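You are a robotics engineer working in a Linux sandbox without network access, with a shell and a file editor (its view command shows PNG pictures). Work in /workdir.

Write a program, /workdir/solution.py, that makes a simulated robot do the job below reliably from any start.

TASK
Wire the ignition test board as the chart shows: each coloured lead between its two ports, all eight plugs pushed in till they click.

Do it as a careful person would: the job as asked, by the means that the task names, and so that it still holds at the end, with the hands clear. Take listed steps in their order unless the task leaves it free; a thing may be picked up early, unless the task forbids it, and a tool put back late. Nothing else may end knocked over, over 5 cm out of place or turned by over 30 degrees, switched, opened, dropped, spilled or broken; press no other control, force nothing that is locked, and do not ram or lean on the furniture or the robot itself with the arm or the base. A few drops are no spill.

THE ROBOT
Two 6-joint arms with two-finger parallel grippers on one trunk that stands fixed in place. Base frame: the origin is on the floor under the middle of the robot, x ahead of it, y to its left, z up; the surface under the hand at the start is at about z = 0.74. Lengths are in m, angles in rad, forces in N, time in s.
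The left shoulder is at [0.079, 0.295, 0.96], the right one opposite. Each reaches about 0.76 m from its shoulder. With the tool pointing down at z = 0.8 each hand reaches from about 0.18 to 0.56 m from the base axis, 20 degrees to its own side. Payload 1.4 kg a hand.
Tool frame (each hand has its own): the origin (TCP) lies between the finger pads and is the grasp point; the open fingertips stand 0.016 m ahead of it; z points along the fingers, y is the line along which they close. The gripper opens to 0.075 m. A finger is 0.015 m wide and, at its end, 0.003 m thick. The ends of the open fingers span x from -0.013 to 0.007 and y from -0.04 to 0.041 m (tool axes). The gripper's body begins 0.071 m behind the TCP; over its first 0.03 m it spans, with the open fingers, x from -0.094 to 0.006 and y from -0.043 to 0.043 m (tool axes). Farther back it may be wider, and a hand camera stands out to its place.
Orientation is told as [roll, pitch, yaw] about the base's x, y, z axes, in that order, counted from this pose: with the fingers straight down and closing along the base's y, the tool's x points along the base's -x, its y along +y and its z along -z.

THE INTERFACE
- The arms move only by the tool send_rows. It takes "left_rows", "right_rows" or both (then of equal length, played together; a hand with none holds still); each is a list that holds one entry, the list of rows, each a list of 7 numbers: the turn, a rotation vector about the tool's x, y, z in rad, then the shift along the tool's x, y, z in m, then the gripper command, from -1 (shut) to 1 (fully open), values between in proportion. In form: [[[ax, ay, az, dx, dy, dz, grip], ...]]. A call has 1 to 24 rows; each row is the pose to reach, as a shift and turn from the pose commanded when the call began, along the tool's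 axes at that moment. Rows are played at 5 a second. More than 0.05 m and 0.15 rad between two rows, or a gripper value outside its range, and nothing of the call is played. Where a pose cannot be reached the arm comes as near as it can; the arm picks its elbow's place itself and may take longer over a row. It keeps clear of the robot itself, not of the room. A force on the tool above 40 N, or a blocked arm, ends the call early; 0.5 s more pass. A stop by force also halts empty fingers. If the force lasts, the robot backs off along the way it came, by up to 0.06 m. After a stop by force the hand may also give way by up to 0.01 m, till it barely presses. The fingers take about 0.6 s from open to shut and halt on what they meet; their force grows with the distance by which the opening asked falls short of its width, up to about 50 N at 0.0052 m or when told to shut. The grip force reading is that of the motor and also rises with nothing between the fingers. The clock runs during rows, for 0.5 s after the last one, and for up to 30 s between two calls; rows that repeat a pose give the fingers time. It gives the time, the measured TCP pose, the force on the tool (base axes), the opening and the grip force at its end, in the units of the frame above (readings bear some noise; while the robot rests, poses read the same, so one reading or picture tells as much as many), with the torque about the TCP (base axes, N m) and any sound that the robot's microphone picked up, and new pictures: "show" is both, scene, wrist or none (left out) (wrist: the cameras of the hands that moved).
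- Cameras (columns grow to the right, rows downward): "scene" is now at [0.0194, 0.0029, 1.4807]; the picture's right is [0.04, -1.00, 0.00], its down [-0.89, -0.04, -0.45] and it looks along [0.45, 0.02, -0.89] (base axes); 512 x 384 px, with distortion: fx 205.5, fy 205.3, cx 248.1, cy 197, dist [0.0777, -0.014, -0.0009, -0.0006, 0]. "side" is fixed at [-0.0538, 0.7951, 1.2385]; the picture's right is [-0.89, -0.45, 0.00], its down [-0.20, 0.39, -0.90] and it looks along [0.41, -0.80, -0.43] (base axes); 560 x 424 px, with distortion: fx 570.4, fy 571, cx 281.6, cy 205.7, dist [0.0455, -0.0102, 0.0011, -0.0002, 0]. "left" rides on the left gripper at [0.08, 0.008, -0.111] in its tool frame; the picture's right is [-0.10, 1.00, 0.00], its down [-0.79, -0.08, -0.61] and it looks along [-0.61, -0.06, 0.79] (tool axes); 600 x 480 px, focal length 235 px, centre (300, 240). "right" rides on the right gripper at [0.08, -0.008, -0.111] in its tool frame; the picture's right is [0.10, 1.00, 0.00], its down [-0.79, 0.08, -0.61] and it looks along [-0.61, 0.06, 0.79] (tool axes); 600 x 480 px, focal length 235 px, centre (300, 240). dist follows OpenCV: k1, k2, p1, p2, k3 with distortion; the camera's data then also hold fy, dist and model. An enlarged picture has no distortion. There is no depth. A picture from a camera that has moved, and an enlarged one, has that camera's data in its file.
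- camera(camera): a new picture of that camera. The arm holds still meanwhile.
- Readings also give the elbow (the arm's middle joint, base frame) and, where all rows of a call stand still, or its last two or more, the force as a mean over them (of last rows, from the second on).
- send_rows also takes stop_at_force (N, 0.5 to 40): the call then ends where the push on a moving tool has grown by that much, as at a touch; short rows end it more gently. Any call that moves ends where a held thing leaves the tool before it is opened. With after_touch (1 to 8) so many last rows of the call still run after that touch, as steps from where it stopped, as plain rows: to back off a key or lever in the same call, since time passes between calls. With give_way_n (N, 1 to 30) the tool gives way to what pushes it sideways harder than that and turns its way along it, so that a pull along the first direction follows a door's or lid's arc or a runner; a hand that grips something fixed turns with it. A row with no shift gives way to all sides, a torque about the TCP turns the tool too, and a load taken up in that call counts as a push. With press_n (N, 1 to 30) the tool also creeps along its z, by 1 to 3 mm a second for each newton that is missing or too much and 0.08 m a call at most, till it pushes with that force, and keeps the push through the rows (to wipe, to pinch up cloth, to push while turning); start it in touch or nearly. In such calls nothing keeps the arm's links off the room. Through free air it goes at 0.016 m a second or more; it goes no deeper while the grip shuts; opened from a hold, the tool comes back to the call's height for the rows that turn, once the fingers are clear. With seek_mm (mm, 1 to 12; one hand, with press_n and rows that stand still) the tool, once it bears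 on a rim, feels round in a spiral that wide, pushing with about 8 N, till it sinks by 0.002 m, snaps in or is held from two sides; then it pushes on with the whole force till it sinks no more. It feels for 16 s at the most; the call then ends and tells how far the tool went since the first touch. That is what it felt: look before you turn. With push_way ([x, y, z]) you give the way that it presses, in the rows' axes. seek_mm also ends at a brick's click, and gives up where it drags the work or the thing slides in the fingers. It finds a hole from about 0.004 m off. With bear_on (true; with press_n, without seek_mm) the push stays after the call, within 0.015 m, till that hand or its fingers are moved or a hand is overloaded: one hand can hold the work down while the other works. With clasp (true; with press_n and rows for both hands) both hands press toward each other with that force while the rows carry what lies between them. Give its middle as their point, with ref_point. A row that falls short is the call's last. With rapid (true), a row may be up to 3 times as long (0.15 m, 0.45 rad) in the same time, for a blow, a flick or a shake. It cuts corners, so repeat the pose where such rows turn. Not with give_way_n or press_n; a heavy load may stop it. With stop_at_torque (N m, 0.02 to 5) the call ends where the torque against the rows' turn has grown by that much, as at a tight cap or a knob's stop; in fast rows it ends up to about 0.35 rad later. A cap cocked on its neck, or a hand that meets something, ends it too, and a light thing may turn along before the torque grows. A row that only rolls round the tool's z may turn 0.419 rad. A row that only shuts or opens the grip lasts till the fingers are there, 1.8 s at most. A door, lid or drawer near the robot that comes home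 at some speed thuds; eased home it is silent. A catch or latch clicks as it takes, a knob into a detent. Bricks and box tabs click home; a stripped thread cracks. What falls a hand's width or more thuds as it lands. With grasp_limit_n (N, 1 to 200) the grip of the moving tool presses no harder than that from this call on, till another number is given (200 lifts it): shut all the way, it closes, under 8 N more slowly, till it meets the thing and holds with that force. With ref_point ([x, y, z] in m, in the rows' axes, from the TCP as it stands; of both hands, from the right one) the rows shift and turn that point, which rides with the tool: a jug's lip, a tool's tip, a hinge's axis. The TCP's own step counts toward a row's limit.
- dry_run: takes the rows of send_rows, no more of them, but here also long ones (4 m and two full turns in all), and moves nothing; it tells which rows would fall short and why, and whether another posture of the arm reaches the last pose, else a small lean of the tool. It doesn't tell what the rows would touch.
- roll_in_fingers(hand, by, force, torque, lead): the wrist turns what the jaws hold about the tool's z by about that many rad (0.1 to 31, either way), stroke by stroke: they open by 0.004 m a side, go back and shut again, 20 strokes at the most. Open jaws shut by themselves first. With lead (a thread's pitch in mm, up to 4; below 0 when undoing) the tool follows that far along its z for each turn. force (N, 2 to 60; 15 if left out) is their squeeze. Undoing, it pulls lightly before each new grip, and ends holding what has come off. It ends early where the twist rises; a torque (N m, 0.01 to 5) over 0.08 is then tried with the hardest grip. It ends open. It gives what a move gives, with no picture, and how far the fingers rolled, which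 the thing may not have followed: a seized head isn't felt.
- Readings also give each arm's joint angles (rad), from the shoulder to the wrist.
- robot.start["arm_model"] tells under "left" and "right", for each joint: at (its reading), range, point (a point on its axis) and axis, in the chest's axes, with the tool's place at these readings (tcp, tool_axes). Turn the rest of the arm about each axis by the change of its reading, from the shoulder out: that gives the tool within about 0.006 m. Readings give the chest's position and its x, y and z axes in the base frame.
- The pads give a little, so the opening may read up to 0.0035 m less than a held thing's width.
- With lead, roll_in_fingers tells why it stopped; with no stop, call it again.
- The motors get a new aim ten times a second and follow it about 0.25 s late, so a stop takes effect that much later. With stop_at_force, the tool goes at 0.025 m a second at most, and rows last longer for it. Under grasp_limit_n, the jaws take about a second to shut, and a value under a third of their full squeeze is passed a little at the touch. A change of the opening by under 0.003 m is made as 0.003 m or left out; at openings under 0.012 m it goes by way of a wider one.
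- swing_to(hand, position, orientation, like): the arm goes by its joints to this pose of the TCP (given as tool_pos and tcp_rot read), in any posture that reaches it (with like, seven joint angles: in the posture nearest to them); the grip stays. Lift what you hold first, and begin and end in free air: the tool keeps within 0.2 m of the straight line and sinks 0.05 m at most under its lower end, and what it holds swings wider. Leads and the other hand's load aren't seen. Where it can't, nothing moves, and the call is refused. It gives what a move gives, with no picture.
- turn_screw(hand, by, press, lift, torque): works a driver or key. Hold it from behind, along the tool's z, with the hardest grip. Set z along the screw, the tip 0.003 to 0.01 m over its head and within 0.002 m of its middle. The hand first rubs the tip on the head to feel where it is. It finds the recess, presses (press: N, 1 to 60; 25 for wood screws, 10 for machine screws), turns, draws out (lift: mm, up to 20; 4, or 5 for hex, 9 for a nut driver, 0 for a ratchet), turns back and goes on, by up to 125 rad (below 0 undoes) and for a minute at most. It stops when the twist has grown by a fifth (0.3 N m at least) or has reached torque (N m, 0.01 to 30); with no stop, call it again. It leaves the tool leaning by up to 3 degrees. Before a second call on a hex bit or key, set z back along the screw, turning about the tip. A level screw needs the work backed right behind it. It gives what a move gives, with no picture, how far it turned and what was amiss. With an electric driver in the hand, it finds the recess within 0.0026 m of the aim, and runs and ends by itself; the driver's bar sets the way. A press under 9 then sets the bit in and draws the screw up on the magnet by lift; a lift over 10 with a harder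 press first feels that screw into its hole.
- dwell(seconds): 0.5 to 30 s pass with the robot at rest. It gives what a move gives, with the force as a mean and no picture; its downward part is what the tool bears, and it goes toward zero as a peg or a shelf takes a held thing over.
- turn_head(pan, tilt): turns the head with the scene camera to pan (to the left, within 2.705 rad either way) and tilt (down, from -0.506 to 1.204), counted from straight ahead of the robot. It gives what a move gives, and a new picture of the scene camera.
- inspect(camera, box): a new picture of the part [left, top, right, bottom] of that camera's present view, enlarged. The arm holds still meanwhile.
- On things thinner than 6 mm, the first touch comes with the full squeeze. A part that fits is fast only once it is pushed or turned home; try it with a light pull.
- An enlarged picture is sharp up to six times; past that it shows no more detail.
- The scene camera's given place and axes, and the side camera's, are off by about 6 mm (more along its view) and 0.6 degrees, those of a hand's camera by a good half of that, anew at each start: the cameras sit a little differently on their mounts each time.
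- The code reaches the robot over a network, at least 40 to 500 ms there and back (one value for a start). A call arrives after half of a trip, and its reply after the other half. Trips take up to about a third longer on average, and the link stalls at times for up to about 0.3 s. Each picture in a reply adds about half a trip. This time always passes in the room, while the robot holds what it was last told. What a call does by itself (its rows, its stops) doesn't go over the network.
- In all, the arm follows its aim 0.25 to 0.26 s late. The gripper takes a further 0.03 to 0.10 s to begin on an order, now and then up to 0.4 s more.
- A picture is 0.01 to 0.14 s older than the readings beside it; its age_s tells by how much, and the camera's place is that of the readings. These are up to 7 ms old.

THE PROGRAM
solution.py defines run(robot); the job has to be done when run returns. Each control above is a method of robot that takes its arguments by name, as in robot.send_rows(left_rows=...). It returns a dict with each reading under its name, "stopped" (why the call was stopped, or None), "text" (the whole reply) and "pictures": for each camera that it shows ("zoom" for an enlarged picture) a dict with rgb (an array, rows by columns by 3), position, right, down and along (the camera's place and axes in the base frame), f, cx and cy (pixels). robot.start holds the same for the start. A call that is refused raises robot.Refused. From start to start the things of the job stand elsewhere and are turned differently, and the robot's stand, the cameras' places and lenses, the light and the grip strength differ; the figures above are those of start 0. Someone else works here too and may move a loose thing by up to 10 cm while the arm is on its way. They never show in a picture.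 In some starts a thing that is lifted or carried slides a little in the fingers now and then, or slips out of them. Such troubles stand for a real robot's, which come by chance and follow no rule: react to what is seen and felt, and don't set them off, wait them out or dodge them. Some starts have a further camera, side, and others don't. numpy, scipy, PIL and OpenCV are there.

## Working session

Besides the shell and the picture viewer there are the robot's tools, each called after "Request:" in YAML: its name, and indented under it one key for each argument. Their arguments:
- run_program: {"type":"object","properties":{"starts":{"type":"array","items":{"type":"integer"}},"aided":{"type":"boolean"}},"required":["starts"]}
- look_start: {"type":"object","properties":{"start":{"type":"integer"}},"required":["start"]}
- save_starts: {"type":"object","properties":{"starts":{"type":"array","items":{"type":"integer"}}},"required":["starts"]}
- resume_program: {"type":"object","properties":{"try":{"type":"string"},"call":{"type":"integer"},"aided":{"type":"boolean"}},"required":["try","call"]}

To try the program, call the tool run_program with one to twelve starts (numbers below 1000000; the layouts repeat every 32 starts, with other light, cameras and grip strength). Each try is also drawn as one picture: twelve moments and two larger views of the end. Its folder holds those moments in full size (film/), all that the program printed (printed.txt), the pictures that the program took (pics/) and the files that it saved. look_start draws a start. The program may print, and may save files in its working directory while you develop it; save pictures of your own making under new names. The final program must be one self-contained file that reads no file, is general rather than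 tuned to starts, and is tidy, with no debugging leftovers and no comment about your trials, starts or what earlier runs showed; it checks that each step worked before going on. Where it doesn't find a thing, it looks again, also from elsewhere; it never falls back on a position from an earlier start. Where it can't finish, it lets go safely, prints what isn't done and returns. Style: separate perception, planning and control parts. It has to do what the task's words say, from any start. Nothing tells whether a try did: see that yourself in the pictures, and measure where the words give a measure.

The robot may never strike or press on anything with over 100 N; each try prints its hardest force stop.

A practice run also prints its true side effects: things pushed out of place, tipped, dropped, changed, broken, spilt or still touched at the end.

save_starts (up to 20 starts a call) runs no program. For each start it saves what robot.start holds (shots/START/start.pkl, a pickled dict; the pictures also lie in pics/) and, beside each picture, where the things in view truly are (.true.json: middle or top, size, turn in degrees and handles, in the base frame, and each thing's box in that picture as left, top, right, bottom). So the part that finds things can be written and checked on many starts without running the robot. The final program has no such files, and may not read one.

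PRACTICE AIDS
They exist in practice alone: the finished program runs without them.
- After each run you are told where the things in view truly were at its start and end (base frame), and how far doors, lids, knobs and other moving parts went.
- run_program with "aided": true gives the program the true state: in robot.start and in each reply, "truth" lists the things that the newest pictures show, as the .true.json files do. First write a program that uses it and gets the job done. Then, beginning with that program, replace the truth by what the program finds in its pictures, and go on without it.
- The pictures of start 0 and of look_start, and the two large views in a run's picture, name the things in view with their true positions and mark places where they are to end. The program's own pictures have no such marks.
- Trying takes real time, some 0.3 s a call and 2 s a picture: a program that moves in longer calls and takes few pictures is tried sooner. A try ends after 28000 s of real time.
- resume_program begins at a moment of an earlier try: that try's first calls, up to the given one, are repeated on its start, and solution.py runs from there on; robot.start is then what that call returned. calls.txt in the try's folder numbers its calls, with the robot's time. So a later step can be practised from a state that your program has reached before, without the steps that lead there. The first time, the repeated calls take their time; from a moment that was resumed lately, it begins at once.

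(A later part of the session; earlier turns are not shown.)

```bash
cd /workdir; cat src/f_job.py
```

```text
NO_RUN_UP = np.zeros(3)
RUN_UP = 0.013
MOST_SETBACKS = 16


def plug_surroundings(plug, margin):
    corners = np.array([[x, y, z] for x in (-1, 1) for y in (-1, 1) for z in (-1, 1)]) * margin
    return np.r_[plug.tip + corners, plug.at(-0.036) + corners]


def park(arm, swivel=0.5):
    """Hold the hand up and aside, where it hides nothing from the head, looking this far outward."""
    outward = np.sign(arm.chain.points[0, 1])
    goal = pose_for(USUAL_HOLD, upright(np.array([0.36, 0.47 * outward, 1.0])), -pointing(swivel * outward, 0))
    rise = max(0.97 - arm.tool[2, 3], 0)
    try:
        arm.travel([shifted(arm.tool, rise * UP), goal] if rise > 0.01 else [goal], 0.048)
    except Setback:
        if arm.tool[2, 3] < 0.88:
            arm.withdraw([0.1 * UP])
        arm.astray = True
    if arm.astray:
        arm.swing(goal)


class Transfer:
    """One hand takes one plug and seats it, or lays it down in a better place."""

    def __init__(self, arm, planner, move, ports, anchor):
        self.arm, self.planner, self.board = arm, planner, planner.board
        self.move, self.ports, self.anchor = move, ports, anchor
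        self.held = self.side = None

    @property
    def plug(self):
        return self.held.moved(self.arm.tool)

    # ---- Taking the plug -------------------------------------------------------------

    def replan(self, plug):
        grasp = plan_grasp(self.arm.chain, self.board, plug)
        if grasp is None:
            raise Setback("the %s plug lies out of reach" % self.move.colour)
        self.move = self.move._replace(plug=plug, grasp=grasp)

    def hover(self):
        """Bring the camera over the plug, following it if it has been moved."""
        arm, colour, flat = self.arm, self.move.colour, len(self.ports) == 2
        arm.opening = 0.06
        for attempt in range(4):
            expected, grasp = self.move.plug, self.move.grasp
            goal = shifted(pose_for(grasp.held, expected, grasp.side), 0.04 * grasp.side + 0.015 * UP)
            arm.travel([shifted(goal, (0.02 if attempt else 0.09) * UP), goal])
            arm.locate(self.board, True)
            offsets = np.arange(-0.14, 0.14, PLAN_STEP)
            plan = grid(offsets, offsets) + np.r_[expected.middle[:2], self.board.ground(expected.middle) + 0.007]
            seen = [s.plug for s in find_plugs([arm.camera.moved(arm.tool)], self.board, colour, plan, flat)
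                    if s.plug.axis @ expected.axis > 0.3]
            if not seen:
                raise Setback("the %s plug was not under the hand" % colour)
            plug = min(seen, key=lambda p: np.linalg.norm(p.middle - expected.middle))
            self.replan(measure_plug(arm.zoom_on(plug_surroundings(plug, 0.008)), colour, plug,
                                     (0.002, 0.012), 0.15 if flat else 0.4) or plug)
            if np.linalg.norm(self.move.plug.middle - expected.middle) < 0.03:
                return
        raise Setback("the %s plug does not stay put" % colour)

    def step_in(self, standoff, opening):
        """Move the open fingers to this distance over the plug; gives what the grasp still lacks."""
        arm, (_, held, side), plug = self.arm, self.move.grasp, self.move.plug
        arm.opening = opening
        goal = shifted(pose_for(held, plug, side), standoff * side)
        if np.linalg.norm(turn_vector(goal[:3, :3] @ arm.tool[:3, :3].T)) > (0.045 if standoff else 0.09):
            arm.nudge_to(goal, RUN_UP * side)
        else:
            arm.nudge_by(apply(goal, held.grip) - apply(arm.tool, held.grip), held.grip, RUN_UP * side)
        view = arm.zoom_on(plug_surroundings(plug, 0.006))
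        if standoff:
            arm.learn()
        plug = (measure_plug(view, self.move.colour, plug, (0.0015, 0.002), 0.15)
                or measure_plug(view, self.move.colour, plug, (0.006, 0.008), 0.4))
        if plug is None:
            raise Setback("lost sight of the %s plug" % self.move.colour)
        self.move = self.move._replace(plug=plug)
        return np.array([held.axis, [0, 1, 0], -held.camera_side]) @ (apply(inverse(arm.tool), plug.grip) - held.grip)

    def close_in(self):
        """Lower the open fingers round the plug, looking after each step."""
        for _ in range(3):
            if np.abs(self.step_in(0.022, 0.04)[:2]).max() < 0.005:
                break
        self.replan(self.move.plug)
        standoff, touches = 0.009, 0
        for _ in range(10):
            *miss, gap = self.step_in(standoff, PICK_OPENING)
            lined_up = np.abs(miss).max() < (0.002 if standoff else 0.0028)
            touches += not standoff
            if lined_up and gap < (0.0, 0.0015, 0.0025, 0.0046)[min(touches, 3)]:
                return
            standoff = 0.0 if lined_up else 0.009
        raise Setback("could not get the fingers round the %s plug" % self.move.colour)

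    def pick(self):
        self.hover()
        self.close_in()
        arm = self.arm
        lying = self.move.plug.moved(inverse(arm.tool))
        axis = unit(lying.axis * [1, 0, 1])
        arm.grip(0.0)
        self.check_grip()
        self.held = Plug(lying.grip * [1, 0, 1] + GRIP_BEHIND_FACE * axis, axis)
        arm.withdraw([0.05 * UP], 0.02)
        self.check_hold()

    def check_grip(self):
        if not 0.008 < self.arm.width < 0.0128:
            raise Setback("the %s hand does not hold a plug" % self.arm.hand)

    def check_hold(self):
        """Measure the plug in the hand anew; gives how far its tip has moved there."""
        self.check_grip()
        before = self.held
        held, share = measure_held(self.arm.zoom(plug_surroundings(before, 0.004)), before)
        if share < 0.3:
            raise Setback("the plug is not to be seen in the hand")
        self.held = held
        return np.linalg.norm(held.tip - before.tip)

    def fit_to_seat(self):
        held = self.held
        return LEAST_LEAN < held.lean < 1.05 and 0.004 < (held.face - TOE) @ held.axis < 0.019

    # ---- Seating it ------------------------------------------------------------------

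    def locate(self, rough=False):
        for _ in range(3):
            if self.arm.locate(self.board, rough):
                return
            self.arm.withdraw([0.012 * UP])
        raise Setback("the %s hand's camera does not recognise the board" % self.arm.hand)

    def carry(self, hole):
        """Stand the plug upright and bring it over its port from the front."""
        stand = plan_stand(self.arm.chain, self.board, self.move.port, self.held)
        if stand is None:
            raise Setback("port %s is out of reach" % self.move.port)
        self.side, trailing = stand.side, self.anchor if len(self.ports) == 2 else None
        self.arm.travel([self.planner.approach(self.move, self.held, self.side, trailing),
                         pose_for(self.held, upright(hole + 0.03 * UP), self.side)], 0.03)
        self.check_grip()
        self.locate(True)
        self.check_hold()

    def line_up(self, target):
        """Bring the upright pin to just over the target."""
        arm = self.arm
        for attempt in range(10):
            if not self.fit_to_seat():
                raise Setback("the plug sits badly in the hand")
            plug = self.plug
            miss, height = np.linalg.norm((plug.tip - target)[:2]), plug.tip[2] - target[2]
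            tilt = np.linalg.norm(plug.axis[:2])
            if miss < 0.0009 + 0.00008 * attempt and height < 0.007 and tilt < 0.04:
                if self.check_hold() < 0.001:
                    return
                continue
            if tilt > (0.02 if height > 0.012 else 0.04):
                arm.nudge_to(pose_for(self.held, upright(target + 0.007 * UP), self.side), RUN_UP * UP)
            else:
                aim = target + (0.006 if height > 0.012 else 0.0035) * UP
                arm.nudge_by(aim - plug.tip, self.held.tip, RUN_UP * UP)
            self.check_grip()
            self.locate()
            if self.plug.tip[2] > target[2] + 0.0008:
                arm.learn()

    def enter(self, hole):
        """Set the tip into the hole; where it meets the rim, try along the line of sight."""
        for short in np.array([0.3, -1.0, 1.6, 0.3, -2.2, 2.8]) * MM:
            target = hole + short * self.side
            self.line_up(target)
            for run_up in (RUN_UP * UP, NO_RUN_UP):
                self.arm.nudge_by(target - 0.003 * UP - self.plug.tip, self.held.tip, run_up)
                self.locate()
                offset = self.plug.tip - hole
                if offset[2] < -0.001 and np.linalg.norm(offset[:2]) < 0.004:
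                    return
            self.arm.nudge_by(target + 0.004 * UP - self.plug.tip, self.held.tip, RUN_UP * UP)
            self.locate()
            self.arm.learn()
        raise Setback("the pin did not find its hole")

    def push_home(self, hole):
        """Push straight down, harder each time, till the plug clicks; tell whether it did."""
        arm, start, top = self.arm, self.arm.tool, self.plug.tip[2]
        room = PIN_LENGTH + top - hole[2]
        arm.heard.clear()

        def rest(ahead):
            return shifted(start, -min(top - self.plug.tip[2] + ahead, room) * UP)

        def clicked():
            return any("snap" in sound or "click" in sound for sound in arm.heard)

        for force in (5, 9, 13, 16, 20, 24, 29):
            arm.press(rest(0.003), -force * UP, self.held.face, 0.02 if force < 14 else 0.048)
            if clicked() or not 0.008 < arm.width:
                break
        arm.press(rest(0.0), np.zeros(3), self.held.face, 0.04)
        if arm.locate(self.board, False) and hole[2] - self.plug.tip[2] < PIN_LENGTH - 0.002:
            self.check_hold()
        return clicked() and hole[2] - self.plug.tip[2] > PIN_LENGTH - 0.005

    def pull_out(self):
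        """Draw the pin straight up out of its hole, harder each time."""
        arm, rest = self.arm, shifted(self.arm.tool, 0.03 * UP)
        for force in (0, 5, 10, 15, 21):
            arm.press(rest, force * UP, self.held.face, 0.03)
            if self.plug.tip[2] > self.board.top + 0.006:
                return
        self.held = None
        raise Setback("the plug sticks in port %s" % self.move.port)

    def seat(self):
        hole = self.board.ports[self.move.port]
        for _ in range(2):
            self.carry(hole)
            self.enter(hole)
            if self.push_home(hole):
                self.board.seated.add(self.move.port)
                self.held = None
                self.arm.grip(PICK_OPENING)
                self.arm.withdraw([-0.085 * self.arm.tool[:3, 2]])
                return
            self.pull_out()
        raise Setback("the plug did not click")

    # ---- Laying it down --------------------------------------------------------------

    def lay_down(self):
        arm, move = self.arm, self.move
        anchor = move.plug.middle - SHORTEST_LEAD * unit(move.plug.axis * [1, 1, 0]) if self.anchor is None else self.anchor
        goal = self.planner.resting_place(move, self.held, anchor, self.ports)
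        if self.side is not None:
            self.pull_out()
            arm.travel([self.planner.approach(move, self.held, self.side, None)], 0.03)
        arm.travel([shifted(goal, 0.06 * UP), shifted(goal, 0.02 * UP)], 0.03)
        arm.locate(self.board, True)
        arm.nudge_to(goal, NO_RUN_UP)
        self.held = None

    def clear_off(self):
        """Put down what the hand still holds, and park it."""
        arm = self.arm
        for _ in range(3):
            try:
                if self.held is not None and arm.width > 0.002:
                    self.lay_down()
                if arm.opening < PICK_OPENING:
                    arm.grip(PICK_OPENING + 0.004)
                    arm.withdraw([-0.04 * arm.tool[:3, 2]])
                return park(arm)
            except Setback as trouble:
                print("While clearing off:", trouble)

    def carry_out(self):
        try:
            self.pick()
            if self.move.port and self.fit_to_seat():
                self.seat()
        finally:
            self.clear_off()


class Job:
    """The wiring, from the first look to the last."""

    def __init__(self, robot):
        self.robot = robot
        self.arms = {hand: Arm(robot, hand) for hand in ("left", "right")}
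        self.board = self.scene = self.planner = None
        self.wires = {}

    def open_ports(self, colour):
        return [port for port, wire in self.wires.items() if wire == colour and port not in self.board.seated]

    def scene_zoom(self, frame, xs, ys, zs):
        corners = apply(frame, [[x, y, z] for x in xs for y in ys for z in zs])
        return View(self.robot.inspect(camera="scene", box=self.scene.box(corners))["pictures"]["zoom"])

    def find_board(self):
        for pan, tilt in ((0, 1.05), (0.25, 0.95), (-0.25, 0.95), (0, 0.8)):
            self.scene = View(self.robot.turn_head(pan=pan, tilt=tilt)["pictures"]["scene"])
            frame = spot_board(self.scene)
            if frame is None:
                continue
            try:
                self.wires = self.wires or read_chart(self.scene_zoom(frame, (0.2, 0.33), (-0.21, 0.21), (0.05, 0.2)))
                halves = [self.scene_zoom(frame, (-0.05, 0.05), ys, (0,)) for ys in ((-0.03, 0.27), (-0.27, 0.03))]
                return Board(halves, frame)
            except Setback as trouble:
                print("Looking again:", trouble)
        raise Setback("the board and its chart were not found")

    def prepare(self):
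        for arm in self.arms.values():
            for swivel in (0.1, -0.25, 0.5, -0.5):
                park(arm, swivel)
                if arm.learn_mount():
                    break
        self.board = self.find_board()
        self.planner = Planner({hand: arm.chain for hand, arm in self.arms.items()}, self.board)

    def head_views(self, xs):
        return [self.scene_zoom(self.board.frame, xs, ys, (-PORT_HEIGHT,)).moved(self.board.scene_error)
                for ys in ((-0.04, 0.33), (-0.33, 0.04))]

    def loose_plugs(self, views, colour, xs):
        board = self.board
        plan = board.point(grid(np.arange(*xs, PLAN_STEP), np.arange(-0.35, 0.35, PLAN_STEP), 0.007 - PORT_HEIGHT))

        def is_loose(plug):
            sight = unit(plug.middle - views[0].eye)
            return all(np.linalg.norm(np.cross(board.ports[port] + 0.012 * UP - plug.middle, sight)) > 0.018
                       for port in board.seated)

        return [s for s in find_plugs(views, board, colour, plan, len(self.open_ports(colour)) == 2) if is_loose(s.plug)]

    def check_seated(self, views):
        """Count a port as open again if no plug shows in it and one too many lies loose."""
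        for port in sorted(self.board.seated):
            hole, colour = self.board.ports[port], self.wires[port]
            if (not stands_in(clearest(views, hole), colour, hole)
                    and len(self.loose_plugs(views, colour, (-0.27, 0.04))) > len(self.open_ports(colour))):
                print("Port %s has lost its plug." % port)
                self.board.seated.remove(port)

    def survey(self):
        """Check the seated plugs, and find the loose ones of each unfinished lead."""
        views = self.head_views((-0.25, 0.05))
        self.check_seated(views)
        loose = {colour: self.loose_plugs(views, colour, (-0.27, 0.04)) for colour in COLOURS if self.open_ports(colour)}
        missing = [colour for colour, sightings in loose.items() if not sightings]
        if missing:
            views = self.head_views((-0.06, 0.24))
            loose.update({colour: self.loose_plugs(views, colour, (-0.04, 0.24)) for colour in missing})
        return {colour: sightings[:len(self.open_ports(colour))] for colour, sightings in loose.items()}

    def choose(self, loose):
        moves = [move for colour, sightings in loose.items()
                 for move in self.planner.lead_moves(colour, sightings, self.open_ports(colour))]
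        if not moves:
            raise Setback("no loose plug was seen within reach")
        return min(moves, key=lambda move: move.cost)

    def other_end(self, move, loose):
        """Where the other end of the moved lead is, if that is known."""
        ends = [self.board.ports[port] for port in self.board.seated if self.wires[port] == move.colour]
        ends += [s.plug.middle for s in loose[move.colour] if s.plug is not move.plug]
        return ends[0] if ends else None

    def wire(self):
        setbacks = 0
        while setbacks < MOST_SETBACKS:
            loose, move = self.survey(), None
            if not loose:
                return
            try:
                move = self.choose(loose)
                Transfer(self.arms[move.hand], self.planner, move, self.open_ports(move.colour),
                         self.other_end(move, loose)).carry_out()
            except Setback as trouble:
                print("Setback:", trouble)
            if move is None or move.port not in self.board.seated:
                setbacks += 1
                self.planner.failures += [move] if move else []


def run(robot):
    job = Job(robot)
    try:
        job.prepare()
    except Setback as trouble:
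        print("Nothing is wired:", trouble)
        return
    job.wire()
    undone = [port for colour in COLOURS for port in job.open_ports(colour)]
    if undone:
        print("Not done:", ", ".join("%s plug in port %s" % (job.wires[port], port) for port in undone))
    else:
        print("All eight plugs have clicked into their ports.")
```

```bash
cd /workdir; cat src/c_plug.py
```

```text
# ---- Plugs ---------------------------------------------------------------------------

# Probes round a plug's outline, in mm: ahead of its face, to the side, and beyond the
# rim that shows when it is seen aslant.  Those inside should bear its colour.
PROBES_INSIDE = np.array(
    [(s, t, 0) for s in (-1.5, -6, -12, -18, -22.5) for t in (-4.8, -2.4, 0, 2.4, 4.8)]
    + [(-1.2, t, 4.5) for t in (-2.5, 2.5)] + [(s, 0, 0) for s in (-27, -30, -33, -36, -39, -42)])
PROBES_OUTSIDE = np.array(
    [(s, t, 0) for s in (-2, -7, -12, -17, -22) for t in (-7.3, 7.3)]
    + [(s, t, 5.5) for s in (1.4, 4) for t in (-3.5, 3.5)] + [(s, 0, 6) for s in (17, 20)]
    + [(s, t, -3) for s in (-29, -35) for t in (-5.5, 5.5)])
PLAN_STEP = 0.7 * MM


def pointing(heading, dip):
    return np.stack([np.cos(dip) * np.cos(heading), np.cos(dip) * np.sin(heading), -np.sin(dip)], -1)


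def resting_height(dip):
    """The height of a plug's middle when it lies on its body or leans on its pin."""
    half = BODY_LENGTH / 2
    return np.maximum(BODY_RADIUS * np.cos(dip) + half * np.abs(np.sin(dip)), (half + PIN_LENGTH) * np.sin(dip))


def colour_scores(view, tint, middles, axes):
    """How well plugs with these middles and axes cover the coloured pixels, up to 1."""
    rays = unit(middles - view.eye)
    sideways = unit(np.cross(axes, rays))
    beyond = np.cross(rays, sideways) * np.abs((axes * rays).sum(1, keepdims=True))
    ways = np.stack([axes, sideways, beyond], 1) * MM
    faces = (middles + axes * BODY_LENGTH / 2)[:, None]
    inside, outside = (view.sample(tint, faces + probes @ ways).mean(1)
                       for probes in (PROBES_INSIDE, PROBES_OUTSIDE))
    return inside - outside


def match_colour(view, colour, middle, spread, distance_cost, headings, dips):
    """The plug near this middle that best explains the coloured pixels, and its score.

    spread holds the uncertainty across and along the line of sight; distance_cost(middles,
    dips) tells what speaks against a place.
    """
    tint = cv2.GaussianBlur(view.tint(colour), (0, 0), max(0.5, 0.6 * MM * view.pixels_per_metre(middle)))
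    ray = unit(middle - view.eye)
    ways = np.array([*across(ray), ray])

    def rate(trials):
        middles = middle + trials[:, :3] @ ways
        scores = colour_scores(view, tint, middles, pointing(trials[:, 3], trials[:, 4]))
        return scores - distance_cost(middles, trials[:, 4]) - 0.2 * ramp(-trials[:, 4], 0.05, 0.5)

    random = np.random.default_rng(0)
    trials = np.c_[random.normal(size=(4000, 3)) * (spread[0], spread[0], spread[1]),
                   random.uniform(*headings, 4000), random.uniform(*dips, 4000)]
    jitter = np.array([1.5 * MM, 1.5 * MM, spread[1] / 2, 0.15, 0.2])
    for _ in range(12):
        elite = trials[np.argsort(-rate(trials))[:25]]
        trials = np.r_[elite, np.repeat(elite, 16, 0) + random.normal(size=(400, 5)) * jitter]
        jitter *= 0.8
    best = elite[:1]
    axis = pointing(*best[0, 3:])
    return Plug(middle + best[0, :3] @ ways + axis * BODY_LENGTH / 2, axis), rate(best)[0]


def thick_spots(mask):
    """The cells in the middle of each blob that is about as thick as a plug's body."""
    depth = cv2.distanceTransform(mask, cv2.DIST_L2, 5) * PLAN_STEP
    count, labels, stats, middles = cv2.connectedComponentsWithStats((depth > 3.9 * MM).astype(np.uint8))
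    return [np.round(middles[k, ::-1]).astype(int) for k in range(1, count)
            if 4 < stats[k, cv2.CC_STAT_AREA] and depth[labels == k].max() < 11 * MM]


Sighting = namedtuple("Sighting", "plug score strand crowding")


def find_plugs(views, board, colour, plan, flat):
    """The plugs of a colour that lie within this plan of the table, the likeliest first.

    flat tells that they are expected to lie level.  Plugs joined by a stretch of cable
    that nothing covers have the same strand.
    """
    mask = (np.max([view.sample(view.tint(colour), plan) for view in views], 0) > 0.5).astype(np.uint8)
    if colour == "white":
        mask[board.ground(plan) > TABLE_Z] = 0
    strands = cv2.connectedComponents(mask)[1]

    def lift(middles, dips):
        return middles[..., 2] - board.ground(middles) - resting_height(dips)

    def afloat(middles, dips):
        return 0.05 * np.log1p((lift(middles, dips) / 0.004) ** 2) + (0.2 if flat else 0.05) * np.abs(dips)

    def doubts(plug):
        dip = np.arcsin(-plug.axis[2])
        return np.array([lift(plug.middle, dip) / 0.004, dip / 0.12 if flat else (dip - 0.3) / 0.4])

    sightings = []
    for cell in thick_spots(mask):
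        spot = plan[tuple(cell)]
        view = clearest(views, spot)
        middle = view.on_level(view.project(spot), board.ground(spot) + 0.011)
        plug, score = match_colour(view, colour, middle, (1.5 * MM, 6 * MM), afloat, (-np.pi, np.pi), (-0.1, 1.3))
        if score > 0.45:
            plug = best_outline(view, plug, doubts, (3.0, 2.0, 1.2, 0.7))[0]
            sightings.append(Sighting(plug, score, strands[tuple(cell)], crowding(views, plug, colour)))
    sightings.sort(key=lambda s: -s.score)
    return [s for k, s in enumerate(sightings)
            if all(np.linalg.norm(s.plug.middle - t.plug.middle) > 0.03 for t in sightings[:k])]


def plug_outline(view, plug, held):
    """Points on the plug's outline in this view, their normals in the picture and weights."""
    angles = np.linspace(0, 2 * np.pi, 72, endpoint=False)[:, None]
    first, second = across(plug.axis)
    ring = np.cos(angles) * first + np.sin(angles) * second
    hulls = []
    for part in PLUG_PARTS:
        points = (plug.at(part[:, :1])[:, None] + part[:, 1, None, None] * ring).reshape(-1, 3)
        pixels = view.project(points).astype(np.float32)
        order = cv2.convexHull(pixels, clockwise=False, returnPoints=False)[:, 0]
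        hulls.append((points[np.r_[order, order[0]]], pixels[np.r_[order, order[0]]]))
    gap = max(0.7 * MM * view.pixels_per_metre(plug.face), 1.0)
    outline = []
    for k, (points, pixels) in enumerate(hulls):
        length = np.r_[0, np.cumsum(np.linalg.norm(np.diff(pixels, axis=0), axis=1))]
        stations = np.arange(0, length[-1], gap)

        def along(values, ahead=0.0):
            return np.stack([np.interp((stations + ahead) % length[-1], length, v) for v in values.T], -1)

        free = np.ones(len(stations), bool)
        for _, other in hulls[:k] + hulls[k + 1:]:
            free &= [cv2.pointPolygonTest(other, (float(u), float(v)), True) < -gap / 2 for u, v in along(pixels)]
        normals = unit(along(pixels, 0.3 * gap) - along(pixels, -0.3 * gap)) @ [[0, -1], [1, 0]]
        outline.append((along(points)[free], normals[free], np.full(free.sum(), 0.6 if k == 0 else 1.0)))
    points, normals, weights = (np.concatenate(values) for values in zip(*outline))
    if held:
        offsets = points - plug.face
        aside = np.abs(offsets @ unit(np.cross(plug.axis, plug.face - view.eye)))
        weights = weights * ((offsets @ plug.axis > -6 * MM) | (aside < 4.2 * MM))
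    return points[weights > 0], normals[weights > 0], weights[weights > 0]


def nearest_edges(image, pixels, normals, reach):
    """Along each normal, the offset of the clearest edge within reach, and its contrast."""
    offsets = np.arange(-reach - 1, reach + 1.01, 0.5)
    probes = (pixels[:, None] + offsets[:, None] * normals[:, None] - 0.5).astype(np.float32)
    values = cv2.remap(image, probes[..., 0], probes[..., 1], cv2.INTER_LINEAR, borderMode=cv2.BORDER_REPLICATE)
    contrast, offsets = np.linalg.norm(values[:, 2:] - values[:, :-2], axis=-1), offsets[1:-1]
    before, here, after = contrast[:, :-2], contrast[:, 1:-1], contrast[:, 2:]
    merit = here * np.exp(-0.5 * (offsets[1:-1] / reach) ** 2) * (here >= before) * (here >= after)
    best = np.arange(len(pixels)), merit.argmax(1)
    bend = np.minimum(before[best] - 2 * here[best] + after[best], -1e-6)
    between = np.clip(0.5 * (before[best] - after[best]) / bend, -1, 1)
    return offsets[1:-1][best[1]] + 0.5 * between, here[best] * (merit[best] > 0)


def match_edges(view, plug, doubts, held=False, reaches=(2.0, 1.2, 0.7, 0.4, 0.3)):
    """Fit the plug's outline to the picture's edges; also gives the share that lies on one.

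    doubts(plug) tells, in standard deviations, how far a fit is from what else is known.
    """
    image = cv2.GaussianBlur(view.rgb, (0, 0), 0.9)
    for reach in reaches:
        start, scale = plug, view.pixels_per_metre(plug.face) * MM
        points, normals, weights = plug_outline(view, start, held)
        pixels = view.project(points)
        offsets, contrast = nearest_edges(image, pixels, normals, max(reach * scale, 2.0))
        edges = pixels + offsets[:, None] * normals
        weights = weights * ramp(contrast, 2.5, 12) * ((pixels > 3) & (pixels < view.size - 3)).all(1)
        ways, floor = np.array(across(start.axis)), 0.08 + 0.3 / scale

        def motion(x):
            return twist(np.r_[x[:2] @ ways, x[2:]], start.face)

        def misses(x):
            return ((view.project(apply(motion(x), points)) - edges) * normals).sum(1) / scale

        def misfit(x, trust):
            return np.r_[misses(x) * trust, doubts(start.moved(motion(x)))]

        change = np.zeros(5)
        for k in range(6):
            spread = max(reach / 2 / 1.5 ** k, floor)
            trust = weights / (1 + (misses(change) / spread) ** 2) / (2 * spread)
            now = misfit(change, trust)
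            slopes = np.stack([(misfit(change + h, trust) - now) / 1e-6 for h in np.eye(5) * 1e-6], 1)
            change = change - np.linalg.lstsq(slopes, now, rcond=None)[0]
        plug = start.moved(motion(change))
    return plug, np.mean(ramp(weights, 0.05, 0.3) / (1 + (misses(change) / (1.5 * floor)) ** 2))


def best_outline(view, rough, doubts, reaches=(2.0, 1.2, 0.7, 0.4, 0.3)):
    """The best fit of a plug's outline, and its share on edges.

    A plug that points toward the camera looks much like one that points away, so several
    slants along the line of sight are tried.
    """
    ray = unit(rough.middle - view.eye)
    square, fits = unit(rough.axis - ray * (rough.axis @ ray)), []
    for slant in (-0.75, -0.4, -0.13, 0.13, 0.4, 0.75, 1.05):
        axis = square * np.cos(slant) + ray * np.sin(slant)
        fits.append(match_edges(view, Plug(rough.middle + axis * BODY_LENGTH / 2, axis), doubts, False, reaches))
    return max(fits, key=lambda fit: fit[1] - 0.03 * np.log1p(doubts(fit[0]) ** 2).sum())


def measure_plug(view, colour, guess, spread, slack):
    """The plug near a guess in a hand camera's enlarged picture, or None.

    spread is the guess's uncertainty across and along the line of sight, slack in angle.
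    """
    ray = unit(guess.middle - view.eye)
    heading, dip = np.arctan2(guess.axis[1], guess.axis[0]), np.arcsin(-guess.axis[2])
    swing = min(slack / max(np.cos(dip), 0.1), np.pi)

    def astray(middles, _):
        return 0.03 * np.log1p(((middles - guess.middle) @ ray / spread[1]) ** 2)

    def doubts(plug):
        return np.r_[(plug.middle - guess.middle) @ ray / spread[1], (plug.axis - guess.axis) / slack,
                     (plug.middle - guess.middle) / 0.05]

    found, score = match_colour(view, colour, guess.middle, spread, astray,
                                (heading - swing, heading + swing), (dip - slack, dip + slack))
    plug, share = best_outline(view, found if score > 0.35 else guess, doubts)
    return plug if share > 0.52 else None


def measure_held(view, guess):
    """The plug between the fingers and the share of its outline found, all in the tool frame."""
    def doubts(plug):
        return np.r_[plug.grip[1] / 0.001, plug.axis[1] / 0.03,
                     (plug.grip - guess.grip) / 0.003, (plug.axis - guess.axis) / 0.12]

    best = match_edges(view, guess, doubts, True, (1.0, 0.6, 0.4, 0.3))
    for slide, swivel in ((0, 0), (3, 0), (-3, 0), (0, 0.25), (0, -0.25), (6, 0), (-6, 0), (9, 0)):
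        if best[1] > 0.66:
            break
        start = guess.moved(twist(np.r_[0, swivel, 0, slide * MM * guess.axis], guess.grip))
        best = max(best, match_edges(view, start, doubts, True), key=lambda fit: fit[1])
    return best


def crowding(views, plug, colour):
    """From 0 to 1, how far other leads lie where the fingers would come down by this plug."""
    sideways = unit(np.cross(UP, plug.axis))
    zone = grid(np.arange(-45, -10) * MM, np.r_[-15:-6, 7:16] * MM)[..., :2] @ [plug.axis, sideways] + plug.face
    clearance = zone[..., 2] - AXIS_WITHIN_HEEL - TABLE_Z
    zone[..., 2] = TABLE_Z + 0.003
    view = clearest(views, plug.face)
    others = np.max([view.sample(view.tint(other), zone) for other in COLOURS if other != colour], 0)
    return ramp(np.mean(others * (clearance < 0.005)), 0.01, 0.08)


def stands_in(view, colour, hole):
    """Whether a plug of this colour stands upright in this hole."""
    aside = unit(np.cross(UP, hole - view.eye))
    body = grid(np.arange(2, 22) * MM, np.arange(-3, 4) * MM)[..., :2] @ [UP, aside] + hole
    if colour != "white":
        return view.sample(view.tint(colour), body).mean() > 0.5
    return match_edges(view, Plug(hole, -UP), lambda plug: np.r_[
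        (plug.face - hole) / 0.0005, (plug.axis + UP) / 0.02], reaches=(0.7, 0.4))[1] > 0.4


# ---- The hand's own fingers ----------------------------------------------------------

def toes(opening):
    return TOE + np.outer([-1, 1], [0, opening / 2 + 1.2 * MM, 0])


def measure_fingers(view, opening):
    """How far the open fingers' toes are from where the camera should see them, or None."""
    tips, seen = toes(opening), []
    window = grid(*[np.arange(-100, 101) * 0.1 * MM] * 2)[..., :2] @ [-USUAL_HOLD.axis, [0, 1, 0]]
    for tip in tips:
        image = cv2.GaussianBlur(view.sample(view.grey, tip + window), (0, 0), 1.5)
        back, finger = np.median(image[:10]), np.percentile(image[-20:], 10)
        _, labels = cv2.connectedComponents((image < (back + finger) / 2).astype(np.uint8))
        if back < finger + 25 or not labels[-1].any():
            return None
        rows, cols = np.nonzero(labels == np.bincount(labels[-1][labels[-1] > 0]).argmax())
        if not 10 < rows.min() < 185:
            return None
        seen.append(view.project(tip + window[rows.min(), int(round(cols[rows < rows.min() + 10].mean()))]))
    fit = least_squares(lambda x: (view.project(tips + x) - seen).ravel(), np.zeros(3))
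    return fit.x if np.abs(fit.fun).max() < 5 and np.linalg.norm(fit.x) < 0.014 else None
```

```bash
cd /workdir; cat src/d_plan.py; cat dev/build.sh; cat dev/harness.py
```

```text
# ======================================================================================
# Planning
# ======================================================================================

class Chain:
    """The kinematics of one arm, from the robot's own model of it."""

    def __init__(self, model, chest):
        self.joints = [k for k, axis in enumerate(model["axis"]) if np.any(axis)]
        self.home, self.limits, points, axes = (
            np.array(model[key], float)[self.joints] for key in ("at", "range", "point", "axis"))
        self.points, self.axes = apply(chest, points), unit(axes) @ chest[:3, :3].T
        self.tool = chest @ pose(Rotation.from_matrix(np.transpose(model["tool_axes"])).as_matrix(), model["tcp"])

    def forward(self, angles):
        """The tool's pose, and each joint's point and axis."""
        motion, points, axes = np.eye(4), [], []
        for point, axis, angle in zip(self.points, self.axes, angles - self.home):
            points.append(apply(motion, point))
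            axes.append(motion[:3, :3] @ axis)
            motion = motion @ twist(np.r_[axis * angle, 0, 0, 0], point)
        return motion @ self.tool, np.array(points), np.array(axes)

    def tool_at(self, angles):
        return self.forward(angles)[0]

    def within(self, angles):
        return np.clip(angles, self.limits[:, 0] + 0.025, self.limits[:, 1] - 0.025)

    def jacobian(self, angles, tool_point):
        """How a point that rides with the tool moves with each joint."""
        tool, points, axes = self.forward(angles)
        return np.cross(axes, apply(tool, tool_point) - points).T

    def solve(self, goal, angles, margin=0.0, rigour=0.2):
        """The joint angles nearest to these that reach the goal, and what is left over.

        rigour is the length in m that a miss of one radian counts as.
        """
        low, high = self.limits[:, 0] + margin, self.limits[:, 1] - margin
        angles = np.clip(angles, low, high)
        for _ in range(25):
            tool, points, axes = self.forward(angles)
            grip = apply(tool, GRIP_POINT)
            miss = np.r_[apply(goal, GRIP_POINT) - grip, rigour * turn_vector(goal[:3, :3] @ tool[:3, :3].T)]
            slopes = np.r_[np.cross(axes, grip - points).T, rigour * axes.T]
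            for _ in range(2):
                step = np.linalg.solve(slopes.T @ slopes + 2e-3 * rigour ** 2 * np.eye(len(angles)), slopes.T @ miss)
                slopes[:, ((angles <= low) & (step < 0)) | ((angles >= high) & (step > 0))] = 0
            angles = np.clip(angles + step * min(1, 0.5 / max(np.abs(step).max(), 1e-9)), low, high)
            if np.abs(step).max() < 2e-5:
                break
        return angles, np.linalg.norm(miss)

    def nearest(self, goal, angles):
        """Joint angles for the goal; where a joint's stop is in the way, the turn gives."""
        angles, miss = self.solve(goal, angles, 0.045)
        return angles if miss < 1e-4 else self.solve(goal, angles, 0.045, 0.03)[0]

    def ease(self, goal):
        """How far the joints stay from their stops, the elbow from straight and the hand from the
        robot's own platform; below zero if the goal is out of reach."""
        angles, miss = self.solve(goal, self.home)
        if miss > 1e-3:
            return -miss
        shoulder, elbow, wrist = self.forward(angles)[1][1:4]
        bend = np.arccos(np.clip(unit(elbow - shoulder) @ unit(wrist - elbow), -1, 1))
        x, _, z = apply(goal, np.r_[HAND_BULK, FINGER_EDGES]).T
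        room = np.maximum(x - PLATFORM_FRONT, z - PLATFORM_TOP).min()
        return min(*(angles - self.limits[:, 0]), *(self.limits[:, 1] - angles), max(bend - 0.3, 0), 8 * room)

    def path(self, first, last, stride):
        """Joint angles from first to last in steps that make a row each.

        The hand turns as the joints would, and the grip goes straight if it smoothly can.
        """
        start, end = (apply(self.tool_at(angles), GRIP_POINT) for angles in (first, last))
        for straight in (True, False):
            count = max(1, int(np.linalg.norm(end - start) / stride))
            for _ in range(6):
                steps = list(np.linspace(first, last, count + 1))
                for k in range(1, count * straight):
                    rotation = self.tool_at(steps[k])[:3, :3]
                    grip = start + k / count * (end - start)
                    steps[k] = self.nearest(pose(rotation, grip - rotation @ GRIP_POINT), steps[k])
                poses = [self.tool_at(angles) for angles in steps]
                worst = max(row_share(a, b, stride) for a, b in zip(poses, poses[1:]))
                if worst <= 1 and np.abs(np.diff(steps, axis=0)).max() < 0.4:
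                    return steps[1:]
                count = min(max(count + 1, int(count * worst * 1.05)), 96)
        raise Setback("there is no smooth way for the arm")


def row_share(first, second, stride):
    """The step between two poses as a share of what one row may take."""
    step = inverse(first) @ second
    return max(np.linalg.norm(step[:3, 3]) / stride, np.linalg.norm(turn_vector(step[:3, :3])) / 0.14)


def strain(ease):
    """The cost of working this near to the end of an arm's range."""
    return np.inf if ease < 0.05 else 4 * ramp(-ease, -0.3, 0) ** 2


def pose_for(held, plug, side):
    """The tool's pose in which the held plug is this one, with the camera to that side of it."""
    side = unit(side - plug.axis * (side @ plug.axis))
    rotation = (np.c_[plug.axis, side, np.cross(plug.axis, side)]
                @ np.array([held.axis, held.camera_side, np.cross(held.axis, held.camera_side)]))
    return pose(rotation, plug.face - rotation @ held.face)


def upright(tip):
    return Plug(tip + PIN_LENGTH * UP, -UP)


FINGER_EDGES = np.array([HEEL + share * (np.array([-0.094, 0, -0.046]) - HEEL) + [0, side * (0.012 + 0.031 * share), 0]
                         for share in np.linspace(0, 1, 7) for side in (-1, 1)]
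                        + [TOE + [0, side * 0.012, 0] for side in (-1, 1)])
HAND_BULK = np.array(
    [(x, y, z) for x, z in ((-0.094, -0.075), (-0.094, -0.1), (0.006, -0.055), (-0.08, -0.15), (-0.08, -0.2),
                            (-0.01, -0.2)) for y in (-0.043, 0, 0.043)]
    + [(x, y, z) for x in (0.06, 0.1) for y in (-0.03, 0.03) for z in (-0.09, -0.135)])


def headroom(board, tool):
    """The least height of the hand's bulk, and of its fingers' edges, over what is under them."""
    bulk, edges = apply(tool, HAND_BULK), apply(tool, FINGER_EDGES)
    x, y, _ = board.local(bulk).T
    cluttered = (np.abs(y) > PLATE_SIDE + 0.04) | (x > 0.03)
    floor = np.where(cluttered, TABLE_Z + 0.08, board.ground(bulk))
    for port in board.seated:
        floor[np.hypot(x, y - PORT_Y[port]) < 0.03] = board.top + 0.036
    return (bulk[:, 2] - floor).min(), (edges[:, 2] - board.ground(edges)).min()


Grasp = namedtuple("Grasp", "cost held side")
LEAN_COSTS = {33: 0, 40: 0.3, 29: 0.3, 47: 0.7, 25: 0.9, 15: 8, 5: 8.2, -8: 8.5, -20: 9}
GRASP_STYLES = sorted((cost + 0.012 * abs(roll), lean, roll) for lean, cost in LEAN_COSTS.items()
                      for roll in (0, 6, -6, 12, -12, 20, -20, 30, -30, 45, -45, 65, -65, 90, -90, 130, -130))


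def plan_grasp(chain, board, plug):
    """The best way to take a plug, or None.  A small lean serves only to lay it elsewhere."""
    sunk = board.ground(plug.middle) + resting_height(np.arcsin(-plug.axis[2])) - plug.middle[2]
    plug = Plug(plug.face + (sunk if -0.003 < sunk < 0.01 else 0) * UP, plug.axis)
    above = unit(UP - plug.axis * (UP @ plug.axis))
    best = Grasp(np.inf, None, None)
    for cost, lean, roll in GRASP_STYLES:
        if cost >= best.cost:
            break
        held, side = hold_at(np.radians(lean)), turn(plug.axis * np.radians(roll)) @ above
        tool = pose_for(held, plug, side)
        bulk, edges = headroom(board, tool)
        cost += 3 * ramp(-bulk, -0.015, -0.002) + 600 * max(-0.0005 - edges, 0)
        if bulk > 0.002 and edges > -0.003 and cost < best.cost:
            cost += strain(min(chain.ease(tool), chain.ease(shifted(tool, 0.025 * side)) + 0.05))
            if cost < best.cost:
                best = Grasp(cost, held, side)
    return best if best.held else None


def plan_stand(chain, board, port, held=USUAL_HOLD):
    """The best way to hold a plug over a port, or None."""
    options = []
    for yaw in np.radians([0, 12, -12, 24, -24, 36, -36]):
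        side = turn(yaw * UP) @ -board.frame[:3, 0]
        ease = min(chain.ease(pose_for(held, upright(board.ports[port] + height * UP), side))
                   for height in (-0.045, 0.03))
        askew = np.arccos(side[:2] @ unit((chain.points[0] - board.ports[port])[:2]))
        options.append(Grasp(0.6 * abs(yaw) + askew ** 2 + strain(ease - 0.05), held, side))
    best = min(options, key=lambda option: option.cost)
    return best if best.cost < np.inf else None


Move = namedtuple("Move", "cost hand colour plug grasp port")


class Planner:
    """Chooses which plug goes where by which hand."""

    def __init__(self, chains, board):
        self.chains, self.board, self.failures, self.lengths = chains, board, [], {}
        self.stands = {(hand, port): plan_stand(chain, board, port)
                       for hand, chain in chains.items() for port in PORT_Y}

    def ways(self, colour, plug, ports):
        """The ways to bring a plug to one of these ports; those with no port only move it."""
        for hand, chain in self.chains.items():
            grasp = plan_grasp(chain, self.board, plug)
            if grasp is None:
                continue
            cost = grasp.cost + 2.5 * sum(
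                (move.hand, move.colour) == (hand, colour) and np.linalg.norm(move.plug.middle - plug.middle) < 0.05
                for move in self.failures)
            yield Move(cost + 12, hand, colour, plug, grasp, None)
            for port in ports:
                if self.stands[hand, port]:
                    yield Move(cost + self.stands[hand, port].cost, hand, colour, plug, grasp, port)

    def lead_moves(self, colour, sightings, ports):
        """The ways to go on with a lead.

        One that is begun is finished first.  Else it should lie on top, have its ports near
        together and be taken so that its other end is left trailing well away from the port.
        """
        if len(ports) == 1:
            rank = -30
        else:
            covered = len(sightings) < 2 or sightings[0].strand != sightings[1].strand
            rank = 6 * covered + 20 * abs(PORT_Y[ports[0]] - PORT_Y[ports[1]])
            if len(sightings) == 2:
                self.lengths.setdefault(colour, np.linalg.norm(sightings[0].plug.middle - sightings[1].plug.middle))
        for sighting in sightings:
            others = [other.plug.middle for other in sightings if other is not sighting]
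            for move in self.ways(colour, sighting.plug, ports):
                cost = move.cost + rank + 5 * sighting.crowding
                if move.port and others:
                    length = np.linalg.norm(others[0] - move.plug.middle)
                    cost += 30 * max(length - 0.08 - np.linalg.norm((others[0] - self.board.ports[move.port])[:2]), 0)
                yield move._replace(cost=cost)

    def approach(self, move, held, side, anchor):
        """The pose before its port through which a held plug is brought.

        A lead's loose end trails after it, so it is drawn along in front of the board and
        a little past the port: that leaves the loose end well clear of the board.
        """
        board, hole = self.board, self.board.ports[move.port]
        ahead = board.frame[:3, :3]
        spots = [(0.08, 0), (0.05, 0)]
        if anchor is not None:
            past = 0.04 * np.sign((hole - anchor) @ ahead[:, 1])
            spots = [(0.125, past), (0.105, past), (0.08, past)] + spots
        for before, past in spots:
            for swivel in (0, 0.4, -0.4, 0.8, -0.8):
                tool = pose_for(held, upright(hole + ahead @ [-before, past, 0.045]), turn(swivel * UP) @ side)
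                if self.chains[move.hand].ease(tool) > 0.12 and headroom(board, tool)[0] > 0.002:
                    return tool
        return pose_for(held, upright(hole + 0.06 * UP), side)

    def resting_place(self, move, held, anchor, ports):
        """The tool's pose that lays the held plug where it is easy to take again.

        The lead is laid out at full stretch from the anchor, its other end, since a slack
        cable swings the plug round.  Even so it may swing a little.
        """
        board, chain, options = self.board, self.chains[move.hand], []
        span, dip = self.lengths.get(move.colour, SHORTEST_LEAD), 0.0
        if len(ports) == 1:
            span, dip = span - 0.07, 0.3 * (span < 0.33)
        for heading in np.radians(np.arange(0, 360, 6)):
            for shrink in (1.0, 0.85, 0.7):
                middle = np.r_[anchor[:2] + shrink * span * pointing(heading, 0)[:2], TABLE_Z + resting_height(dip)]
                x, y, _ = board.local(middle)
                if not (-0.19 < x < -0.09 and abs(y) < 0.25):
                    continue
                plugs = [Plug(middle + axis * BODY_LENGTH / 2, axis)
                         for axis in pointing(heading + np.array([0, -0.3, 0.3]), np.full(3, dip))]
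                tool = pose_for(move.grasp.held, plugs[0], UP)
                lowest = apply(tool, [held.tip, held.grip - BODY_RADIUS * held.camera_side])[:, 2].min() - TABLE_Z
                tool = shifted(tool, (0.007 - min(lowest, *headroom(board, tool))) * UP)
                cost = strain(chain.ease(tool)) + 200 * max(tool[2, 3] - middle[2] - 0.03, 0)
                cost += 5 * np.linalg.norm(middle - move.plug.middle) + 25 * (1 - shrink)
                if cost < min((option[0] for option in options), default=np.inf):
                    again = [min((way.cost for way in self.ways(move.colour, plug, ports)), default=30) for plug in plugs]
                    options.append((cost + np.mean(again), tool))
        if not options:
            return shifted(pose_for(move.grasp.held, move.plug, move.grasp.side), 0.012 * UP)
        return min(options, key=lambda option: option[0])[1]


#!/bin/bash
# build.sh final | build.sh dev [RESUME] [LIMIT]
cd /workdir
if [ "$1" = final ]; then cat src/*.py > solution.py; else
(cat src/*.py; echo; echo "RESUME=${2:-None}; LIMIT=${3:-10**9}"; cat dev/harness.py) > solution.py; fi
python3 -c "import ast;ast.parse(open('/workdir/solution.py').read())"


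# ---- dev harness ----
import pickle as _pk, glob as _glob, time as _time, traceback as _tb, os as _os
def _pack(r):
    r=dict(r); r['pictures']={k:{**p,'rgb':cv2.imencode('.png',np.asarray(p['rgb'],np.uint8),[cv2.IMWRITE_PNG_COMPRESSION,1])[1]} for k,p in r.get('pictures',{}).items()}; return r
def _unpack(r):
    r=dict(r); r['pictures']={k:{**p,'rgb':cv2.imdecode(p['rgb'],1)} for k,p in r.get('pictures',{}).items()}; return r
class Ended(BaseException): pass
class Proxy:
    def __init__(s,robot,old=None,upto=0,limit=10**9):
        s.robot,s.old,s.upto,s.limit=robot,old,upto,limit
        s.log=[old[0] if old else ('start',{},_pack(robot.start))]; s.start=_unpack(s.log[0][2]); s.last=s.start
        s.Refused=robot.Refused if robot else type('Refused',(Exception,),{})
    def __getattr__(s,name):
        def call(**kw):
            n=len(s.log)
            if n<=s.upto and n<len(s.old):
                assert s.old[n][0]==name,(n,s.old[n][0],name); s.log.append(s.old[n]); r=_unpack(s.old[n][2])
            else:
                if s.robot is None or n>s.limit: raise Ended()
                r=getattr(s.robot,name)(**kw); s.log.append((name,kw,_pack(r)))
            s.last=r
            if name in ('send_rows','swing_to'):
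                x=[l for l in r['text'].split('\n') if l.strip() and not l.startswith(('left_','right_','chest','head pan','t:','left joints','right joints','stops so'))]
                if x: T('TXT',x)
            return r
        return call
PX=None; TR=[]; VERBOSE=False
def T(*a):
    s=f'{len(PX.log)-1:3d} '+' '.join(str(x) for x in a); TR.append(s)
    if VERBOSE: print(s)
def _n(v,k=1e3,d=1): return '['+' '.join(f'{x*k:.{d}f}' for x in np.ravel(v))+']'
def _truth(colour,near):
    t=[x for x in PX.last.get('truth',[]) if x['name'].startswith(colour) and 'plug' in x['name']]
    if not t or JOB.board is None: return ''
    o=JOB.board.frame[:3,3]; true=np.round((o-[.4335,.065,.78])/.05)*.05+[.4335,.065,.78]
    p=JOB.board.local(near)+true; x=min(t,key=lambda x:np.linalg.norm(x['centre']-p))
    return f"truth-err{_n(p-x['centre'])} dip{90-x['tilt']}"
def _wrap(owner,name,after):
    f=owner[name] if isinstance(owner,dict) else getattr(owner,name)
    def g(*a,**k):
        r=f(*a,**k); after(r,*a,**k); return r
    if isinstance(owner,dict): owner[name]=g
    else: setattr(owner,name,g)
_G=globals(); JOB=None; ST={}
def _setjob(r,job,robot):
    global JOB; JOB=job
_wrap(Job,'__init__',_setjob)
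def _pl(p): return f"{_n(JOB.board.local(p.middle))} hd{np.degrees(np.arctan2(p.axis[1],p.axis[0])):.0f} dip{np.degrees(np.arcsin(-p.axis[2])):.0f}"
_wrap(_G,'measure_fingers',lambda r,*a:T('fingers',None if r is None else _n(r)))
def _choose(r,job,loose):
    ST.update(move=r,tr=None); T('CHOOSE t=%.0f'%ST.get('t',0),r.hand,r.colour,r.port,round(r.cost,2),_pl(r.plug),_truth(r.colour,r.plug.at(-.006)),_gr(r.grasp,r.plug),'crowd',[round(float(s.crowding),1) for v in loose.values() for s in v])
def _gr(g,p): return 'lean%.0f roll%.0f c%.1f'%(np.degrees(g.held.lean),np.degrees(np.arctan2(np.cross(UP,g.side)@p.axis,UP@g.side)),g.cost)
_wrap(Job,'choose',_choose)
_wrap(Transfer,'__init__',lambda r,s,*a:ST.update(tr=s))
_wrap(Transfer,'replan',lambda r,s,p:T(' replan',_gr(s.move.grasp,p)))
_wrap(Planner,'resting_place',lambda r,*a:T('REST',_n(JOB.board.local(r[:3,3])),_n(r[:3,0],1,2)))
_wrap(_G,'match_edges',lambda r,*a,**k:ST.update(share=max(r[1],ST.get('share',0))))
_wrap(_G,'stands_in',lambda r,v,c,h:T(' stands',c,r,round(ST.pop('share',0),2)) if c=='white' or not r else None)
def _mp(r,view,colour,guess,*a):
    sh=ST.pop('share',0); ST.setdefault('fits',[]).append((len(PX.log)-1,view,r or guess,False)) if VERBOSE else None
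    if r is None: return T('plug None',round(sh,2))
    tr=ST['tr']; h=tr.move.grasp.held; m=apply(inverse(tr.arm.tool),r.grip)-h.grip
    T(' plug',_pl(r),f'sh{sh:.2f}',_truth(colour,r.at(-.006)),'miss',_n([m@h.axis,m[1],m@h.camera_side]))
_wrap(_G,'measure_plug',_mp)
def _mh(r,view,*a):
    ST.pop('share',0); arm=ST['tr'].arm; h=r[0]
    ST.setdefault('fits',[]).append((len(PX.log)-1,view,h,True)) if VERBOSE else None
    T(' held out%.1f deep%.1f y%.1f lean%.1f yaw%.1f'%((h.face-TOE)@h.axis*1e3,(h.face-HEEL)@h.camera_side*1e3,h.grip[1]*1e3,np.degrees(h.lean),57.3*h.axis[1]),f'sh{r[1]:.2f} w{arm.width*1e3:.1f}',_truth(ST['move'].colour,h.moved(arm.tool).at(-.006)))
_wrap(_G,'measure_held',_mh)
def _loc(r,arm,board,rough):
    s=''; tr=ST.get('tr')
    if tr and tr.held is not None and tr.side is not None:
        p=tr.plug; o=p.tip-board.ports[tr.move.port]; sd=tr.side
        s=f"tip{_n([o@sd,o@np.cross(UP,sd),o[2]])} tilt{_n(p.axis[:2],57.3)}"
    if rough or not r: s+=f" err{_n(arm.tool[:3,3]-arm.chain.tool_at(arm.angles)[:3,3])}{_n(turn_vector(arm.error[:3,:3]),57.3)}"
    T(' loc' if r else ' NOLOC',s)
_wrap(Arm,'locate',_loc)
_wrap(Arm,'press',lambda r,arm,rest,force,*a:T(' press %.0f'%-force[2],PX.last[arm.hand+'_ft_force'],_n(arm.tool[:3,3]-rest[:3,3])))
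_wrap(Arm,'_play',lambda r,*a:ST.update(t=PX.last['t']))
_wrap(Arm,'grip',lambda r,arm,o:T(' grip',o,arm.width))
_co=Transfer.clear_off
def _clear(self):
    import sys
    if isinstance(sys.exc_info()[1],Ended): return
    return _co(self)
Transfer.clear_off=_clear
_si=Setback.__init__
def _sb(self,*a): Exception.__init__(self,*a); T('SETBACK',*a)
Setback.__init__=_sb
_run=run
def print(*a,**k): _bi.print(*a,**k) if PX is None else T('PRINT',*a) if 'Setback' not in str(a[0]) else None
import builtins as _bi
def load_log(tag): return _pk.load(open(sorted(_glob.glob(f'/workdir/runs/'+(tag.replace('.','_start') if '.' in tag else tag+'*')+'/log2.pkl'))[0],'rb'))
def run(robot,resume=RESUME,limit=LIMIT):
    global PX
    if isinstance(resume,str):
        st=robot.start
        best=[]
        for d in sorted(_glob.glob(f'/workdir/runs/{resume}_*/log2.pkl')):
            ts={int(l.split()[0]):float(l.split()[1]) for l in open(_os.path.dirname(d)+'/calls.txt') if l[0].isdigit()}
            ns=[n for n,t in ts.items() if abs(t-st['t'])<0.35]
            L=_pk.load(open(d,'rb')) if ns else None
            for n in ns:
                if n>=len(L): continue
                r=next(e[2] for e in L[n::-1] if 'left_tool_pos' in e[2])
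                best.append((sum(np.abs(np.subtract(r[k],st[k])).sum() for k in ('left_tool_pos','right_tool_pos'))+.01*abs(ts[n]-st['t'])+(set(L[n][2].get('pictures',{}))!=set(st['pictures']))*.002,-n,d))
        _,n,d=min(best); resume=(d.split('/')[-2].replace('_start','.'),-n); _bi.print('resuming',resume,round(_,4))
    PX=Proxy(robot,load_log(resume[0]),resume[1],limit) if resume else Proxy(robot,limit=limit)
    try: _run(PX)
    except Ended: T('ended')
    except Exception: T(_tb.format_exc()[-500:] if "Setback" not in _tb.format_exc()[-200:] else "gave up"); _bi.print(TR[-1][-150:])
    finally:
        if JOB and JOB.board: _bi.print('seated',len(JOB.board.seated),'calls',len(PX.log),'setbacks',sum('SETBACK' in x for x in TR),'rests',sum('REST' in x for x in TR))
        if robot is not None:
            _pk.dump(PX.log,open('log2.pkl','wb')); open('trace.txt','w').write('\n'.join(TR)+'\n')
```

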